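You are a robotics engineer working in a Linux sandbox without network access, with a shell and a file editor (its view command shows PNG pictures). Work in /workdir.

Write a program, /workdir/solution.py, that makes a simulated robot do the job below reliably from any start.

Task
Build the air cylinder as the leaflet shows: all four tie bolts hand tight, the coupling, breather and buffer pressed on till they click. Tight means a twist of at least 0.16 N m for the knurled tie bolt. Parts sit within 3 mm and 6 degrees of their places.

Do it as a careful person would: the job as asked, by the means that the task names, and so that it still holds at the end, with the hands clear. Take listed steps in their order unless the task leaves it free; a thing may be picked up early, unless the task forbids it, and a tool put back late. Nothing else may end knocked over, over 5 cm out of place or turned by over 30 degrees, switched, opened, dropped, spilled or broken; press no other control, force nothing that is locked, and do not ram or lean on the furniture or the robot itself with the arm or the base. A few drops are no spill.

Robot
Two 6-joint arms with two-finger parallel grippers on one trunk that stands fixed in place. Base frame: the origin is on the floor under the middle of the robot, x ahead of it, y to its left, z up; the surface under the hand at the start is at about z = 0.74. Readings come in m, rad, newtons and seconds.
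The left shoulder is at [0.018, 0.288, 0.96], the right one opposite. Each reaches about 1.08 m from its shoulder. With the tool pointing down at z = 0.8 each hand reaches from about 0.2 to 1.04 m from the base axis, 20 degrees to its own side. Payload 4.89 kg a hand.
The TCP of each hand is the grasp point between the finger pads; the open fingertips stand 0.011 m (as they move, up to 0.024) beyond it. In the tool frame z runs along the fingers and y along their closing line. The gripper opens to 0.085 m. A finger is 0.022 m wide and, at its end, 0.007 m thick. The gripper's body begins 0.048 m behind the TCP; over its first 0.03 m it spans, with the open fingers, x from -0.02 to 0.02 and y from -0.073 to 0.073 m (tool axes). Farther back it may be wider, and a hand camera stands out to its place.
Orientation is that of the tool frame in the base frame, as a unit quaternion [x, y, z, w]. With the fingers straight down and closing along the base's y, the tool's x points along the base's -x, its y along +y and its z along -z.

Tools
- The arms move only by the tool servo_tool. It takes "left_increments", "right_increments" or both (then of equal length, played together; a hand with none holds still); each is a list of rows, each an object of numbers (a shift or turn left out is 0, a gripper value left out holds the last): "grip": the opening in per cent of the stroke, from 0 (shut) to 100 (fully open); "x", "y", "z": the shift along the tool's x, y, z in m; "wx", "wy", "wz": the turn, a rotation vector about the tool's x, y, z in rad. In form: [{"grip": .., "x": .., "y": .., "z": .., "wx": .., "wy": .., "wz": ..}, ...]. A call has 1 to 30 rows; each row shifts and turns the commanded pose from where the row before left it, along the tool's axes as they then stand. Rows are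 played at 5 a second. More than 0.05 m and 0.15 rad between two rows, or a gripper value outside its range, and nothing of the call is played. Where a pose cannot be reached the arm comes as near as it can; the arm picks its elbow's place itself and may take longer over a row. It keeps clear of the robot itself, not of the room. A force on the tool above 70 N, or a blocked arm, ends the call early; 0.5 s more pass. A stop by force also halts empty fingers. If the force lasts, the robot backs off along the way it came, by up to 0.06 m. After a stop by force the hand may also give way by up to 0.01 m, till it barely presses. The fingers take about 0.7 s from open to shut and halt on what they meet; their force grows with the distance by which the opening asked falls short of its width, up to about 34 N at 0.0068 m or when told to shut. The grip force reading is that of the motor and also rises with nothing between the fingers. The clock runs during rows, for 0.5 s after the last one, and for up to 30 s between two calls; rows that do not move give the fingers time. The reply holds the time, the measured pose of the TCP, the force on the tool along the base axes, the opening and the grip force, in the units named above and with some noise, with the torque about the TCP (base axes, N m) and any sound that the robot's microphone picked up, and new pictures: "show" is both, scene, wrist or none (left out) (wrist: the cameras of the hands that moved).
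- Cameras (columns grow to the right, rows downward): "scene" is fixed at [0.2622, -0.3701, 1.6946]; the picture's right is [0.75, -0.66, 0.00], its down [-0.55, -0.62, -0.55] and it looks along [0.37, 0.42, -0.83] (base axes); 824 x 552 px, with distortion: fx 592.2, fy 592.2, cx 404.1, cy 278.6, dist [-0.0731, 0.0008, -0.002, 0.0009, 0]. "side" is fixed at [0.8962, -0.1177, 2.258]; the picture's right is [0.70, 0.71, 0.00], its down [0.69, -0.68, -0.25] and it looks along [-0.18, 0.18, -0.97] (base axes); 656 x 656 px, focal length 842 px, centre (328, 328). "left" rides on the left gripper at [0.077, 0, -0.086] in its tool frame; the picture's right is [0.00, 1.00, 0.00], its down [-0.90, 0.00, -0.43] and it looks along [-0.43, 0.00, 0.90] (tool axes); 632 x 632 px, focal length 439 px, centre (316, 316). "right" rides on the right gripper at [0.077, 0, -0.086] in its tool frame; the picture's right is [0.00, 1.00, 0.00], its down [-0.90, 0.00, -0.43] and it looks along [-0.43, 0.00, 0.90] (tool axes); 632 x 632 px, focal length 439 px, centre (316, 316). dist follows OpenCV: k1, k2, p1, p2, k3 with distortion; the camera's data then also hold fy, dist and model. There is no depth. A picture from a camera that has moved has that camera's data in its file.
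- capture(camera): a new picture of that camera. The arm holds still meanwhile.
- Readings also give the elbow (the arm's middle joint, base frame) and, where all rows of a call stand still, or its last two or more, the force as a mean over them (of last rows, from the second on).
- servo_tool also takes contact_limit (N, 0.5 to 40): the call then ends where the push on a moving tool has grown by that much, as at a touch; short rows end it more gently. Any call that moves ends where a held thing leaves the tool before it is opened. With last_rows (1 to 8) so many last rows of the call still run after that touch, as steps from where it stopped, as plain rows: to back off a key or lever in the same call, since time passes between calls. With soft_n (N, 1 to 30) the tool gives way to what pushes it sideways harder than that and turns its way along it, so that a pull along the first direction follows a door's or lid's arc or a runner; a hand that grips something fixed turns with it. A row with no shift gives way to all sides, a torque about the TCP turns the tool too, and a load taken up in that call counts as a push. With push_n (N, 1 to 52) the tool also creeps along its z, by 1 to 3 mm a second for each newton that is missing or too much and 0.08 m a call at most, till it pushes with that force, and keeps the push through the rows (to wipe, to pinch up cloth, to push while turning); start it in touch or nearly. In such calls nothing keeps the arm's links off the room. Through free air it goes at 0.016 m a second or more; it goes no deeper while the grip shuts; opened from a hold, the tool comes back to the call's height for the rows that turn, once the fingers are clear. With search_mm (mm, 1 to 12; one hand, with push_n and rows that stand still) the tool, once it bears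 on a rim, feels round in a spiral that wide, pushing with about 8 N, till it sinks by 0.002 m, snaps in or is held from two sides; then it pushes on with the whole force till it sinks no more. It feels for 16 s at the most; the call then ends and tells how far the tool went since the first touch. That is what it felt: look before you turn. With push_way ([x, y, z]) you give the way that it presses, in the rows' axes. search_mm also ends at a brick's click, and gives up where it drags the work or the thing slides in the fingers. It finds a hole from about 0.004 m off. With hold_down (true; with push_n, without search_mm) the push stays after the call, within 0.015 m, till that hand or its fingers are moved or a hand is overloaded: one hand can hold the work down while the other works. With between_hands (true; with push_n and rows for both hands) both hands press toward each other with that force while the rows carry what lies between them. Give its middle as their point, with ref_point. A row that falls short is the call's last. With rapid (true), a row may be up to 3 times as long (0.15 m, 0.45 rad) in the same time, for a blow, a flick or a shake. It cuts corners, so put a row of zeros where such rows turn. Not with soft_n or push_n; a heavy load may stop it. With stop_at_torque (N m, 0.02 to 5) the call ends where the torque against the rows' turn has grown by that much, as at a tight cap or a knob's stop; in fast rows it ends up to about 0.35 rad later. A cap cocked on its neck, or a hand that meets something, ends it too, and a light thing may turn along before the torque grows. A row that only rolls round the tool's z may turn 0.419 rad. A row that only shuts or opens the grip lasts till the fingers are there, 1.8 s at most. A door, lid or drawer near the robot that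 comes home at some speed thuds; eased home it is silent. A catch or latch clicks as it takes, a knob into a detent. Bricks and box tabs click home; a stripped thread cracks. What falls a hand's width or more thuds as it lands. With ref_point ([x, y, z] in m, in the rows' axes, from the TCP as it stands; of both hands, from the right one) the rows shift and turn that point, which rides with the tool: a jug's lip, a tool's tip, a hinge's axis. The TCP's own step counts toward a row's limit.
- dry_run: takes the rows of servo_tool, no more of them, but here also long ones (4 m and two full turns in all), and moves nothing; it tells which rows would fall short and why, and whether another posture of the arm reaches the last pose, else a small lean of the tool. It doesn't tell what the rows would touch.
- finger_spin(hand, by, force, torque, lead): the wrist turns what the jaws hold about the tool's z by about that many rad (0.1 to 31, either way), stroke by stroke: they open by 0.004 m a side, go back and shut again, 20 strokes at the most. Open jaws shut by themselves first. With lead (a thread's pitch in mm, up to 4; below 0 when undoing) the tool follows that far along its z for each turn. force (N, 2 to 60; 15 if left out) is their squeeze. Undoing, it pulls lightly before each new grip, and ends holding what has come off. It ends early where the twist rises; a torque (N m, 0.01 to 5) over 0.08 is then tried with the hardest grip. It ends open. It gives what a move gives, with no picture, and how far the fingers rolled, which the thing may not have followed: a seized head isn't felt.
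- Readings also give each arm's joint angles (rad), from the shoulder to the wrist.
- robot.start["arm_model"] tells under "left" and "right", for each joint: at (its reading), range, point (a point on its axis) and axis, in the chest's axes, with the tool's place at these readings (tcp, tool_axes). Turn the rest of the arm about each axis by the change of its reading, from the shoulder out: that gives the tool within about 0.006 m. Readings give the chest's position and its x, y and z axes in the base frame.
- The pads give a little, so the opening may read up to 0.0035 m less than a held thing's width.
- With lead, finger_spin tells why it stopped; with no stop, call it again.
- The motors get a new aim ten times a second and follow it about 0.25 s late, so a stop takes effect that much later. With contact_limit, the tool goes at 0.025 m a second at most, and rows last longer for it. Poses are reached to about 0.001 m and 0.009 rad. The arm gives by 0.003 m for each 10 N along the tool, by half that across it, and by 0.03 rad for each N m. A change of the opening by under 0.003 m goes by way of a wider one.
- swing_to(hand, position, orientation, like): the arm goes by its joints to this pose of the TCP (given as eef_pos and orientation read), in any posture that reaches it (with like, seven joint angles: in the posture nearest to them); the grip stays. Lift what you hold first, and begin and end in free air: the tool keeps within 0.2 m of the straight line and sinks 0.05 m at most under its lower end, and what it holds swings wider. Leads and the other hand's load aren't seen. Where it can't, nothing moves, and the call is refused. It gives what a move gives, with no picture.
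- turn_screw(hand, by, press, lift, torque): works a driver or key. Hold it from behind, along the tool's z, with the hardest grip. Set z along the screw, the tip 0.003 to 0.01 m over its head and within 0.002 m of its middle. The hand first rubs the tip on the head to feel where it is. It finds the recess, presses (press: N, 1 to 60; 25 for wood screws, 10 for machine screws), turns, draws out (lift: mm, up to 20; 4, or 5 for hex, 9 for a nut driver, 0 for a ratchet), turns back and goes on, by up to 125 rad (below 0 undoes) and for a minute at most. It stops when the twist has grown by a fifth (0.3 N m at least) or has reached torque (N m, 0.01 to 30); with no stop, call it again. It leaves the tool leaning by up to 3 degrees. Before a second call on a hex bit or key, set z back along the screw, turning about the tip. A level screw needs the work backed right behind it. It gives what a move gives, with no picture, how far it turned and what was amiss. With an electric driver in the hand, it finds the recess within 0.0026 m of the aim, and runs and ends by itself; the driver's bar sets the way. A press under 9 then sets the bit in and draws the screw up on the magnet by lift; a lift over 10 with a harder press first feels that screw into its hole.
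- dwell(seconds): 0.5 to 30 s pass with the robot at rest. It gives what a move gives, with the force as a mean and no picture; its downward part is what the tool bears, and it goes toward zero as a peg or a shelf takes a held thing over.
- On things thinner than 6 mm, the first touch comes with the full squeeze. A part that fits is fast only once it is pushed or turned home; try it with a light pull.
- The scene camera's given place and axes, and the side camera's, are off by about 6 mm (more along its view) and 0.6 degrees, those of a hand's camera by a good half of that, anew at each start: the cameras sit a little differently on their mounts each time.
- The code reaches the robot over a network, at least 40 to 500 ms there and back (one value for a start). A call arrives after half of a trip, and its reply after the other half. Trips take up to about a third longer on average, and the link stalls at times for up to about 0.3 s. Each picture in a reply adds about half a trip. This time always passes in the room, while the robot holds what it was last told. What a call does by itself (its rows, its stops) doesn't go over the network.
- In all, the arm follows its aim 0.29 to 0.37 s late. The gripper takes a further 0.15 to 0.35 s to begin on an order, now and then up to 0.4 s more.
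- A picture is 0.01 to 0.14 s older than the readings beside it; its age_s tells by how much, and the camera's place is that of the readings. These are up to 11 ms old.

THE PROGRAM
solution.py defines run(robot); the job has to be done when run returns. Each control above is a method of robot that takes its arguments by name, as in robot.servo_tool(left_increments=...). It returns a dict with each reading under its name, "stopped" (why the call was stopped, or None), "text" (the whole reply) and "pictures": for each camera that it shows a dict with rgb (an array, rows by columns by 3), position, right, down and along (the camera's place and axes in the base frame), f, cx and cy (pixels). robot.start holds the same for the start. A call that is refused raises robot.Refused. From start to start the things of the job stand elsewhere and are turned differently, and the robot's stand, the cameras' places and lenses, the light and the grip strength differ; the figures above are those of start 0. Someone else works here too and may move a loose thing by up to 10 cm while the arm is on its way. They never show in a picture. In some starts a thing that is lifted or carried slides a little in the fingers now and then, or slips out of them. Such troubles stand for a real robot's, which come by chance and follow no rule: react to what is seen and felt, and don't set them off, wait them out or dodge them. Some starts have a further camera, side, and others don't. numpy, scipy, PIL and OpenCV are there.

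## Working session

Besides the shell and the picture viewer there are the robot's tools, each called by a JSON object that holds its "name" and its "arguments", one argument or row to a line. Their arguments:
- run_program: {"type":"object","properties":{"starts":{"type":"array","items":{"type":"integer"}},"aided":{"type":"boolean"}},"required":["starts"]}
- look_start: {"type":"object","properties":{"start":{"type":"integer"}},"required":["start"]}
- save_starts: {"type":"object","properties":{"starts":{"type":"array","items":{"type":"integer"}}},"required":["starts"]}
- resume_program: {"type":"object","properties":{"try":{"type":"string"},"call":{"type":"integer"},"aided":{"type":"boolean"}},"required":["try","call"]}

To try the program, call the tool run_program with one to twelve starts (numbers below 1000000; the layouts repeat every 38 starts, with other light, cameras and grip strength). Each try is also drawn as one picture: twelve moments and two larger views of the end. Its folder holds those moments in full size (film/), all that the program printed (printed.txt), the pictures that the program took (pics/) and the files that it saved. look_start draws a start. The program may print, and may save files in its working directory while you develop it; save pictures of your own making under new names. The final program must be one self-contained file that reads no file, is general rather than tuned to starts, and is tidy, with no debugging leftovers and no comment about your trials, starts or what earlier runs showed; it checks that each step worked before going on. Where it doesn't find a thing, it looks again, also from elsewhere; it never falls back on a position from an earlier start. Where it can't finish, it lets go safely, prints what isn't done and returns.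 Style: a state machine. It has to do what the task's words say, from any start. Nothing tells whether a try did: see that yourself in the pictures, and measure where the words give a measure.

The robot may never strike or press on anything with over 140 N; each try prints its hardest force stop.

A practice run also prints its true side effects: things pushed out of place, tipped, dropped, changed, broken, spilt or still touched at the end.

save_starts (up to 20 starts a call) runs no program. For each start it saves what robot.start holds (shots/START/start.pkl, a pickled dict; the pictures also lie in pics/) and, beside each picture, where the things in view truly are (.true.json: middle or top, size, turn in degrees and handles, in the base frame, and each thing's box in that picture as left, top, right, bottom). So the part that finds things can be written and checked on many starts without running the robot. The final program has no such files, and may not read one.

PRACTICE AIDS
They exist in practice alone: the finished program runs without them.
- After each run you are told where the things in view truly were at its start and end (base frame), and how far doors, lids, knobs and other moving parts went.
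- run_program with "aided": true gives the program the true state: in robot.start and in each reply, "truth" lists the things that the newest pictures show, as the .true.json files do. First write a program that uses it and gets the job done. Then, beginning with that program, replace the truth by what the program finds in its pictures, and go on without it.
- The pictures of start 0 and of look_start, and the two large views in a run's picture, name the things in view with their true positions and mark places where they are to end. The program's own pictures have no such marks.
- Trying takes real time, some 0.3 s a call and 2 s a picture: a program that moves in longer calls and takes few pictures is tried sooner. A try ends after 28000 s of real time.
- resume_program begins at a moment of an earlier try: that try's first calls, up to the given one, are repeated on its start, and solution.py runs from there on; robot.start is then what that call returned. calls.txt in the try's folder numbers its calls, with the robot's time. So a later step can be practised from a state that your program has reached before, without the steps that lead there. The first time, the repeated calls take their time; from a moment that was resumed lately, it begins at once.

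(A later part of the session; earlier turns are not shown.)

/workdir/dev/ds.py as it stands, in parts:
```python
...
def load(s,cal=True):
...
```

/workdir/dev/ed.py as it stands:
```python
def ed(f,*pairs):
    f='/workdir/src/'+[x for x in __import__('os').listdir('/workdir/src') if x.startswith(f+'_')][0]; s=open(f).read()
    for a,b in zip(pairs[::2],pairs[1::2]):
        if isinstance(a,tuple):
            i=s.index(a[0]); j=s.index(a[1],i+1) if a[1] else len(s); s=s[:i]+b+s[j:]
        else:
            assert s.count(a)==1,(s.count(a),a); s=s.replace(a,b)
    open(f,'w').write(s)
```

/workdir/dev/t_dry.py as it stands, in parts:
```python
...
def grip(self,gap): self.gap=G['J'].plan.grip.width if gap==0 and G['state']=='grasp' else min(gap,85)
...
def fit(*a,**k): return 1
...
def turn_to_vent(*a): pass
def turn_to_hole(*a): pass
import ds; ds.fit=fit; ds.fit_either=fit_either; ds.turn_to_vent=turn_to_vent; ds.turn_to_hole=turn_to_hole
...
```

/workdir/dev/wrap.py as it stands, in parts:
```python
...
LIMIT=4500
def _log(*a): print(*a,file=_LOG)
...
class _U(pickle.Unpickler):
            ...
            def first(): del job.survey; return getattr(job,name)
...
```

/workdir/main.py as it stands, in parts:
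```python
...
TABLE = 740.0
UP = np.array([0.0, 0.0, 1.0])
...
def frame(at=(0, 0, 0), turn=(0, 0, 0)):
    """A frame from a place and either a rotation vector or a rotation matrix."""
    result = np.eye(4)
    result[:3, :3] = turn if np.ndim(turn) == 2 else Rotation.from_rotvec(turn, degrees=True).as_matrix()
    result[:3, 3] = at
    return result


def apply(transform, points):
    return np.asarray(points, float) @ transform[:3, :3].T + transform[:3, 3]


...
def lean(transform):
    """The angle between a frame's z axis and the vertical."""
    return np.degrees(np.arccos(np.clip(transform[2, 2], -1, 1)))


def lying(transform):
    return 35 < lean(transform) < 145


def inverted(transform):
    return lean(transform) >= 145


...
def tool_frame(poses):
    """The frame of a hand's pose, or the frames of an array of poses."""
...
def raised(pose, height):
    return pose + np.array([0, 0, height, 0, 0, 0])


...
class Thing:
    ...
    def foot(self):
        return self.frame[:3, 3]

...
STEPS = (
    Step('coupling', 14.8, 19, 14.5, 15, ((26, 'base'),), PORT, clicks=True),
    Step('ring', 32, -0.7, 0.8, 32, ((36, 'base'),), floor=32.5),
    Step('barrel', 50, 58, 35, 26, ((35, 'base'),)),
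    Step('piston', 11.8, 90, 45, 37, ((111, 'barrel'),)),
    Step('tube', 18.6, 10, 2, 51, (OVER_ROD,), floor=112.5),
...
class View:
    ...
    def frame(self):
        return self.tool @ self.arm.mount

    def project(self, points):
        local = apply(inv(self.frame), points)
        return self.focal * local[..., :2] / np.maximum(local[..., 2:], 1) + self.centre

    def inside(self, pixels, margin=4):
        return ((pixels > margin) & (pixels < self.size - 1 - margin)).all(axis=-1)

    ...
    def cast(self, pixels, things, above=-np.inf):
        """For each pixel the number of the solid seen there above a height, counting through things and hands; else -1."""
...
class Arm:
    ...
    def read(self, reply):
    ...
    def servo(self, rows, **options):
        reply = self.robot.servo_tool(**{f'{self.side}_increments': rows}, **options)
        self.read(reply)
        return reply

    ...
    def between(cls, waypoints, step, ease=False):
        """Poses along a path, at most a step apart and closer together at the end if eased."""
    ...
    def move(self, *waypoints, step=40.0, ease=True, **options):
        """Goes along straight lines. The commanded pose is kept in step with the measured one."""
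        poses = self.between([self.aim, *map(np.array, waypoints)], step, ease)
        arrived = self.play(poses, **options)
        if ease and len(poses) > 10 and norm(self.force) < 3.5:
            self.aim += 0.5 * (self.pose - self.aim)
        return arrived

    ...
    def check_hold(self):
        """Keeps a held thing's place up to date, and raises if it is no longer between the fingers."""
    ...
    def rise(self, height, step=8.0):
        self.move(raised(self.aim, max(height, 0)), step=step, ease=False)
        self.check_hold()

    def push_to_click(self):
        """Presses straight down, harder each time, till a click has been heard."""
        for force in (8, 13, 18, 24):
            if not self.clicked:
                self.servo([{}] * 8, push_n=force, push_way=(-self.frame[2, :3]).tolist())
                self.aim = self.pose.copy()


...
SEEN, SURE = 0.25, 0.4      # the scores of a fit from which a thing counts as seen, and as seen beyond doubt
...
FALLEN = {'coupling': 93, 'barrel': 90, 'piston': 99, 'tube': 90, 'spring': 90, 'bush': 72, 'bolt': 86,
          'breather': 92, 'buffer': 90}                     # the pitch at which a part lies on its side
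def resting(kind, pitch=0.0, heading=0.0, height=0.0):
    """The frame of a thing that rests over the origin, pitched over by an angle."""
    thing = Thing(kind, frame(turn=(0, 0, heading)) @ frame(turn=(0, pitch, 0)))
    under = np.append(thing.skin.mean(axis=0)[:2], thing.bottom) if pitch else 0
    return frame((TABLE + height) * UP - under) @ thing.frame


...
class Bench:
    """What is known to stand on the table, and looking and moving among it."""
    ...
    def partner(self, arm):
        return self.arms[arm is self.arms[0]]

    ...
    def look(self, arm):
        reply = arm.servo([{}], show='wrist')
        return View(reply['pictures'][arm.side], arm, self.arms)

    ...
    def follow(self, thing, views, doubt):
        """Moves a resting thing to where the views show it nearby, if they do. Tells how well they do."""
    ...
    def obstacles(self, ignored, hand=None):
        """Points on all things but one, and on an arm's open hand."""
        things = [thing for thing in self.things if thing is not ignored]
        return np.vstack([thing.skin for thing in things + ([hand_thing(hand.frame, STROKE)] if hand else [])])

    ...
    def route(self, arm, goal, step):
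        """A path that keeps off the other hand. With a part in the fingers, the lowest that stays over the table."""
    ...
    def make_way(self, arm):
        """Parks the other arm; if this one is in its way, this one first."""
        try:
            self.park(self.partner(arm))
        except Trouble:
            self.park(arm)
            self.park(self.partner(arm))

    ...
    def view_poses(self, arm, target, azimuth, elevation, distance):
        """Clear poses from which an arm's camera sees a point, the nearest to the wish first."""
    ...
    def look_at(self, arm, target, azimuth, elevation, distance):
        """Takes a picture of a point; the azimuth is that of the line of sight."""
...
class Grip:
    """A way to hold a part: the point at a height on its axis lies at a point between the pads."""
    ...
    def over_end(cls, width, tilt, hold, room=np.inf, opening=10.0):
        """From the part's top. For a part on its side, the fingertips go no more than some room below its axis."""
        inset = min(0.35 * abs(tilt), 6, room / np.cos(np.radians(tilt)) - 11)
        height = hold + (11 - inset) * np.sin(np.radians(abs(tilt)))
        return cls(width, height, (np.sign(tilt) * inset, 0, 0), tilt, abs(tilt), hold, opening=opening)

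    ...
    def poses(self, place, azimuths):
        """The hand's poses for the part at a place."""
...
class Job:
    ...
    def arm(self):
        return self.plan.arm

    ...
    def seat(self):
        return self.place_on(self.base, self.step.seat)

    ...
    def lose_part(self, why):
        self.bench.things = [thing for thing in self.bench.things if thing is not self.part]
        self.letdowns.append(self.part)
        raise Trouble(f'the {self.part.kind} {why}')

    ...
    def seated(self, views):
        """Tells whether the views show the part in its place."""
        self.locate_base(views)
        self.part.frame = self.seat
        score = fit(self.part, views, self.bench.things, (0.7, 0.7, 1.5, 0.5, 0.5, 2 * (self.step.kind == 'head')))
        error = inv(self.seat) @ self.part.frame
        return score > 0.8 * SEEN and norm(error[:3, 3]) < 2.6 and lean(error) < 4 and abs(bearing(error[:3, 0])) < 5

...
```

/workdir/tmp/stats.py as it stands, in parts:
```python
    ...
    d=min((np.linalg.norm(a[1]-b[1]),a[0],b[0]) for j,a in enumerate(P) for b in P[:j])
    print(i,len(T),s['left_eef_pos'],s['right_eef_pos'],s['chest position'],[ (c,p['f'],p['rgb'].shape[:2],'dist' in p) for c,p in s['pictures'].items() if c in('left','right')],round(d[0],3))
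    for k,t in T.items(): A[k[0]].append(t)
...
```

View /workdir/tmp/m.png

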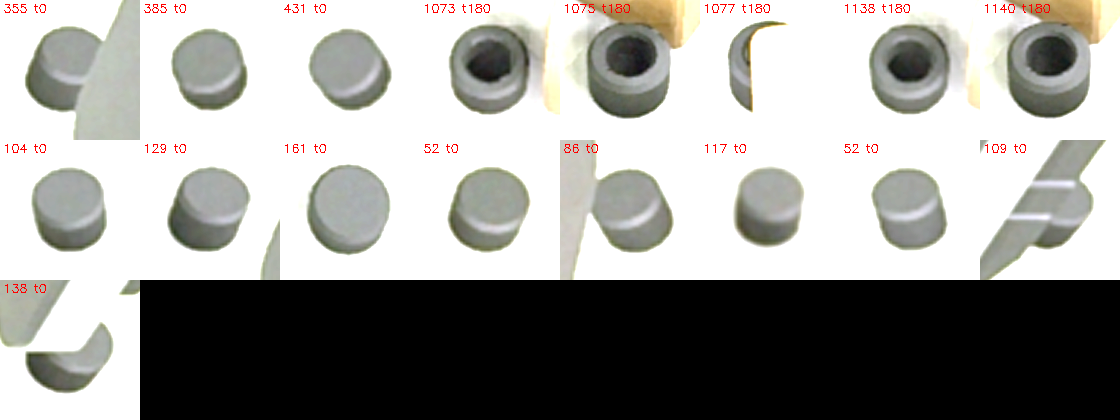

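```bash
cd /workdir/dev && cat > e_tmp.py <<'EOF'
from ed import ed
ed('b','''    def depth(self''','''    def turn_over(self):
        length = max(solid.corners[:, 2].max() for solid in self.solids)
        self.frame = self.frame @ frame(length * UP, (0, 180, 0))

    def depth(self''')
ed('c','''class TopView:''','''def turn_to_socket(buffer, views, others):
    """Turns the buffer over if the views show its dark socket in its top, or none in its foot."""
    circle = Rotation.from_rotvec(np.outer(range(0, 360, 15), UP), degrees=True).apply((1, 0, 0))
    votes = 0
    for view, (height, outward) in itertools.product(views, ((0, -1), (16, 1))):
        eye = apply(inv(buffer.frame), view.frame[:3, 3]) - height * UP
        facing = outward * eye[2] / norm(eye)
        pixels = view.project(apply(buffer.frame, [3 * circle, 8.5 * circle] + height * UP)).astype(np.float32)
        if facing > 0.25 and view.inside(pixels).all() and (view.cast(pixels[0], [buffer, *others]) == 0).all():
            middle, rim = np.median(cv2.remap(view.image, pixels, None, cv2.INTER_LINEAR), axis=(1, 2))
            votes += outward * facing ** 2 * np.clip(0.75 - middle / rim, -0.25, 0.25)
    if votes > 0:
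        buffer.turn_over()


class TopView:''')
ed('e',("            for thing in self.things:\n                for solid in thing.solids[:{","            ways += ["),
'''            for thing in self.things:
                for solid in thing.solids:
                    if thing.kind in ('base', 'board', 'stand', 'head') and solid.radius > 21.5:
                        corners = apply(thing.frame, solid.corners)
                        patch = np.array([corners.min(axis=0), corners.max(axis=0)])
                        levels.append((patch[1, 2] - TABLE, (patch[:, :2] + [[-15], [15]]).clip(*area)))
            pitches = {FALLEN[kind]} if kind == 'bolt' else {0, FALLEN.get(kind, 0), 180 * (kind in TOP_HEAVY)}
''',
"\n\ndef resting(","TOP_HEAVY = ('bush', 'coupling')                            # parts that may land on their heads\n\n\ndef resting(",
'''    def view_poses(self, arm, target, azimuth, elevation, distance):
        """Clear poses from which an arm's camera sees a point, the nearest to the wish first."""''',
'''    def view_poses(self, arm, target, azimuth, elevation, distance, part=None):
        """Clear poses from which an arm's camera sees a point on a part or on the cylinder, nearest the wish first."""''',
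'''        afar = obstacles[norm((obstacles - target)[:, :2], axis=1) > 70] - target
''','''        afar = self.obstacles(part, self.partner(arm)) - target
        afar = afar[norm(afar, axis=1) > 35 if part else norm(afar[:, :2], axis=1) > 70]
''',
"    def look_at(self, arm, target, azimuth, elevation, distance):","    def look_at(self, arm, target, azimuth, elevation, distance, part=None):",
"next(self.view_poses(arm, target, azimuth, elevation, distance), None)","next(self.view_poses(arm, target, azimuth, elevation, distance, part), None)")
ed('f',"PATIENCE = 10 ","PATIENCE = 14 ",
"views = [bench.look_at(arm, spot, azimuth, 68, 330)]","views = [bench.look_at(arm, spot, azimuth, 68, 330, self.part)]",
"azimuth + turn, 58, 240) for turn in (-70, 70)]","azimuth + turn, 48, 230, self.part) for turn in (-60, 60)]",
'''frame(self.part.middle))
        if kind == 'head':
            turn_to_vent(self.part, views)
''','''frame(self.part.middle))
            self.part.frame = frame(max(0, TABLE - self.part.bottom) * UP) @ self.part.frame
        if kind == 'head':
            turn_to_vent(self.part, views)
        elif kind == 'buffer':
            turn_to_socket(self.part, views, bench.things)
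        elif kind in REVERSIBLE and lying(self.part.frame) and self.part.frame[0, 2] > 0:
            self.part.turn_over()
''',
"STOCK = (","REVERSIBLE = ('barrel', 'tube', 'spring')   # parts whose ends are alike\nSTOCK = (",
"if bench.follow(part, [bench.look(arm)], doubt) < SEEN:","if bench.follow(part, [bench.look(arm)], doubt) < (SEEN / 2 if lying(part.frame) else SEEN):",
"        self.tight = False\n","        self.tight = self.pressed = False\n",
"        self.origin = part.frame\n","        self.origin, self.pressed = part.frame, False\n",
"        self.arm.push_to_click()\n","        self.arm.push_to_click()\n        self.pressed = True\n",
"        arm.push_to_click()\n        arm.rise(25)","        arm.push_to_click()\n        self.pressed = True\n        arm.rise(25)",
("        if self.seated(views):\n            self.built[self.step] = part","    def after_slip"),
'''        unpressed = self.step.clicks and not self.pressed
        if self.seated(views) and not unpressed:
            self.built[self.step] = part
            return self.choose
        part.frame = frame(3 * UP) @ self.seat
        if fit(part, views, bench.things, (3, 3, 4, 4, 4, 5 * (part.kind == 'head'))) < SEEN:
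            self.lose_part('is not in its place')
        self.setbacks[self.step] += 1
        if unpressed and norm((part.foot - self.seat[:3, 3])[:2]) < 2.5 and lean(part.frame) < 8:
            bench.make_way(self.arm)
            bench.travel(self.arm, raised(self.plan.grip.poses(self.plan.goal, self.plan.place_azimuth), 40))
            return self.press
        return self.approach if self.setbacks[self.step] <= PATIENCE else self.withdraw

''',
"        if norm((self.part.foot - self.seat[:3, 3])[:2]) < 25:","        if self.plan.final and norm((self.part.foot - self.seat[:3, 3])[:2]) < 25:",
'''        while free and turned < angle - 5:
            if turned:''','''        for stroke in range(int(angle / (start - end)) + 2):
            if not free or turned > angle - 5:
                break
            if stroke:''')
EOF
python e_tmp.py; cd ..; cat > dev/h_drop.py <<'EOF'

PLANS=[[0,1,4,8,13],[2,5,7,10,12],[0,3,6,11,13],[4,7,9,12,13]]
def HOOK(job):
    global PATIENCE,LIMIT
    PATIENCE=7; LIMIT=@LIMIT@
    key=round(job.robot.start['left_eef_pos'][0]*1e4)+round(job.robot.start['right_eef_pos'][1]*1e4)*7
    near=min(KEYS,key=lambda k:norm(np.array(KEYS[k])-[*job.robot.start['left_eef_pos'],*job.robot.start['right_eef_pos']]))
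    todo=set(DROPS.get(near,[])); R=np.random.default_rng(abs(key)+@SEED@); _log('hook',near,todo)
    job.tight=True
    tr=Bench.travel
    def travel(self,arm,goal,ease=True):
        if arm.held and job.plan.final and STEPS.index(job.step) in todo:
            todo.remove(STEPS.index(job.step))
            P=arm.between([arm.aim,*self.route(arm,np.array(goal,float),26)],26)
            far=np.flatnonzero(norm((P-goal)[:,:2],axis=1)>95); last=max(far[-1] if len(far) else 3,3)
            k=int(R.integers(max(3,last-4),last+1)); F=tool_frame(P[:k+1]); M=inv(F[:-1])@F[1:]
            rows=[dict(zip(('x','y','z','wx','wy','wz'),r)) for r in np.hstack([M[:,:3,3]/1000,Rotation.from_matrix(M[:,:3,:3]).as_rotvec()]).tolist()]
            rows[-2]['grip']=(arm.gap+6)/.85
            if len(rows)>25: arm.servo(rows[:-20]); rows=rows[-20:]
            arm.servo(rows); arm.aim=P[k].copy(); _log('DROP',job.step.kind,(tool_frame(P[k])@arm.in_hand)[:3,3])
            arm.move(raised(arm.aim,30),step=10,ease=False); arm.grip(0); arm.check_hold()
        tr(self,arm,goal,ease)
    Bench.travel=travel
EOF
cat > dev/mkdrop.py <<'EOF'
import sys,pickle,glob
K={int(f[9:-4]):(lambda s:[*s['left_eef_pos'],*s['right_eef_pos']])(pickle.load(open(f,'rb'))[0]) for f in glob.glob('tmp/world*.pkl')}
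open('tmp/hook.py','w').write(open('dev/h_drop.py').read().replace('@LIMIT@',sys.argv[1]).replace('@SEED@',sys.argv[2])+f'KEYS={K}\nDROPS={sys.argv[3]}\n')
EOF
python - <<'EOF'
s=open('dev/t_dry.py').read()
s=s.replace('turn_to_hole','turn_to_socket')
open('dev/t_dry.py','w').write(s)
EOF
V=1 timeout 250 python dev/t_dry.py fallen 0 16 'bush!' 'buffer!' 'coupling!'; timeout 280 python dev/t_dry.py whole | grep -v "is built" | sed 's/ coup.*\(buff\|FAIL\)/ \1/'; python dev/mkdrop.py 1800 0 '{2:PLANS[0],3:PLANS[1],7:PLANS[2],10:PLANS[3],13:[0,2,4],16:[3,5],19:[0,7],24:[1,4,6]}' && HOOK=tmp/hook.py ./mk
```

```text
0 s0 coupling at [655. -43.] h129 gap 46 FAIL approach the coupling cannot be gripped where it is [] 13s
1 s1 buffer at [844. 117.] h-68 gap 31 FAIL approach the buffer cannot be gripped where it is [] 15s
2 s2 coupling at [ 869. -229.] h36 gap 46 FAIL approach the coupling cannot be gripped where it is [] 9s
3 s3 coupling at [899.   2.] h-146 gap 16 FAIL approach the coupling cannot be gripped where it is [] 8s
4 s7 coupling at [656. -46.] h169 gap 24 FAIL approach the coupling cannot be gripped where it is [] 12s
5 s9 coupling at [754.  10.] h-161 gap 72 FAIL approach the coupling cannot be gripped where it is [] 9s
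6 s10 buffer at [701. 102.] h63 gap 73 FAIL approach the buffer cannot be gripped where it is [] 19s
7 s13 coupling at [891. 141.] h-72 gap 19 FAIL approach the coupling cannot be gripped where it is [] 7s
8 s16 coupling at [ 896. -250.] h133 gap 37 FAIL approach the coupling cannot be gripped where it is [] 7s
9 s19 buffer at [972. -86.] h-170 gap 46 FAIL approach the buffer cannot be gripped where it is [] 15s
10 s24 coupling at [812.  54.] h27 gap 10 FAIL approach the coupling cannot be gripped where it is [] 7s
11 s27 bush at [708.   1.] h161 gap 25 FAIL approach the bush cannot be gripped where it is [] 20s
12 s0 buffer at [798. -52.] h-54 gap 16 FAIL approach the buffer cannot be gripped where it is [] 23s
13 s1 coupling at [767. -11.] h-152 gap 11 FAIL approach the coupling cannot be gripped where it is [] 12s
14 s2 bush at [ 726. -293.] h51 gap 19 FAIL approach the bush cannot be gripped where it is [] 15s
15 s3 coupling at [ 942. -127.] h20 gap 4 FAIL inspect the right camera has no view [] 0s
0 of 16
0 buff:l0 rows 2350 [] 18s
1 buff:l5 rows 2385 [] 20s
2 buff:r0 rows 2452 [] 23s
3 buff:l0 rows 2429 [] 23s
7 buff:r0 rows 2350 [] 16s
9 buff:r10 rows 2583 [] 27s
10 buff:l0 rows 2359 [] 21s
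13 buff:l0 rows 2471 [] 19s
16 buff:r0 rows 2345 ['CLOSE:carry:[ 4. 16.]@18/36'] 18s
19 buff:r40 rows 2412 ['CLOSE:approach:[ 1. 57.]@12/21', 'CLOSE:carry:[-1. 12.]@3/33'] 26s
24 buff:l0 rows 2483 [] 21s
27 buff:r10 rows 2431 [] 25s
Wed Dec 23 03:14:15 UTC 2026
```

```bash
cd /workdir/dev && cat > e_tmp.py <<'EOF'
from ed import ed
ed('e',("    if inverted(part.frame):\n        width","    holds = ["),
'''    length = np.ptp(part.corners @ part.frame[:3, 2])
    if inverted(part.frame):
        width, room = TOP_HEAVY.get(step.kind, step.width), np.ptp(part.corners[:, 0]) / 2 - 1.5
        grips = [Grip.over_end(width, tilt, 0, room) for tilt in (30, 35, 40, 45, -45)]
        return [replace(grip, tilt=grip.tilt + 180, height=0.67 * length - grip.height) for grip in grips]
''',
"TOP_HEAVY = ('bush', 'coupling')                            # parts that may land on their heads",
"TOP_HEAVY = {'bush': 17.4, 'coupling': 14.8}                # parts that may land on their heads, and their widths then",
"        pose = next(self.view_poses(arm, target, azimuth, elevation, distance, part), None)\n",
"        wish = arm, target, azimuth, elevation, distance\n        pose = next(itertools.chain(self.view_poses(*wish, part), self.view_poses(*wish)), None)\n")
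EOF
python e_tmp.py; cd ..; V=1 timeout 250 python dev/t_dry.py fallen 0 16 'bush!' 'buffer!' 'coupling!'; HOOK=tmp/hook.py ./mk
```

```text
0 s0 coupling at [655. -43.] h129 gap 46 coup:l220R88 coup:l30R0 coup:l0 [] 4s
1 s1 buffer at [844. 117.] h-68 gap 31 buff:l210R88 buff:l30R0 buff:l5 [] 6s
2 s2 coupling at [ 869. -229.] h36 gap 46 coup:r220R88 coup:r30R0 coup:r0 [] 3s
3 s3 coupling at [899.   2.] h-146 gap 16 coup:r220R88 coup:l30R0 coup:l0 [] 4s
4 s7 coupling at [656. -46.] h169 gap 24 coup:l215R88 coup:l35R0 coup:l0 [] 4s
5 s9 coupling at [754.  10.] h-161 gap 72 coup:r220R88 coup:r30R0 coup:r0 [] 3s
6 s10 buffer at [701. 102.] h63 gap 73 buff:r220R88 buff:r30R0 buff:l0 [] 5s
7 s13 coupling at [891. 141.] h-72 gap 19 coup:l220R88 coup:l35R0 coup:l0 [] 4s
8 s16 coupling at [ 896. -250.] h133 gap 37 coup:r225R88 coup:l-52R0 coup:l0 [] 8s
9 s19 buffer at [972. -86.] h-170 gap 46 buff:r215R88 buff:r30R0 buff:r0 [] 8s
10 s24 coupling at [812.  54.] h27 gap 10 coup:l225R88 coup:l30R0 coup:l0 [] 3s
11 s27 bush at [708.   1.] h161 gap 25 bush:r220R88 bush:l30R0 bush:l0 [] 4s
12 s0 buffer at [798. -52.] h-54 gap 16 buff:r220R88 buff:l30R0 buff:l0 [] 7s
13 s1 coupling at [767. -11.] h-152 gap 11 coup:r220R88 coup:r40R0 coup:l0 [] 4s
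14 s2 bush at [ 726. -293.] h51 gap 19 bush:r215R88 bush:r30R0 bush:r0 [] 4s
15 s3 coupling at [ 942. -127.] h20 gap 4 FAIL approach the coupling cannot be gripped where it is [] 1s
15 of 16
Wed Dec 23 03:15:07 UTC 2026
```

```bash
cd /workdir && python dev/mkdrop.py 2400 0 '{2:PLANS[0],3:PLANS[1],7:PLANS[2],10:PLANS[3],13:[2,4,8],16:[3,5,9],19:[7,8,12,13],24:[1,6,11]}' && HOOK=tmp/hook.py ./mk
```

```text
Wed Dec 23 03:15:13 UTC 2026
```

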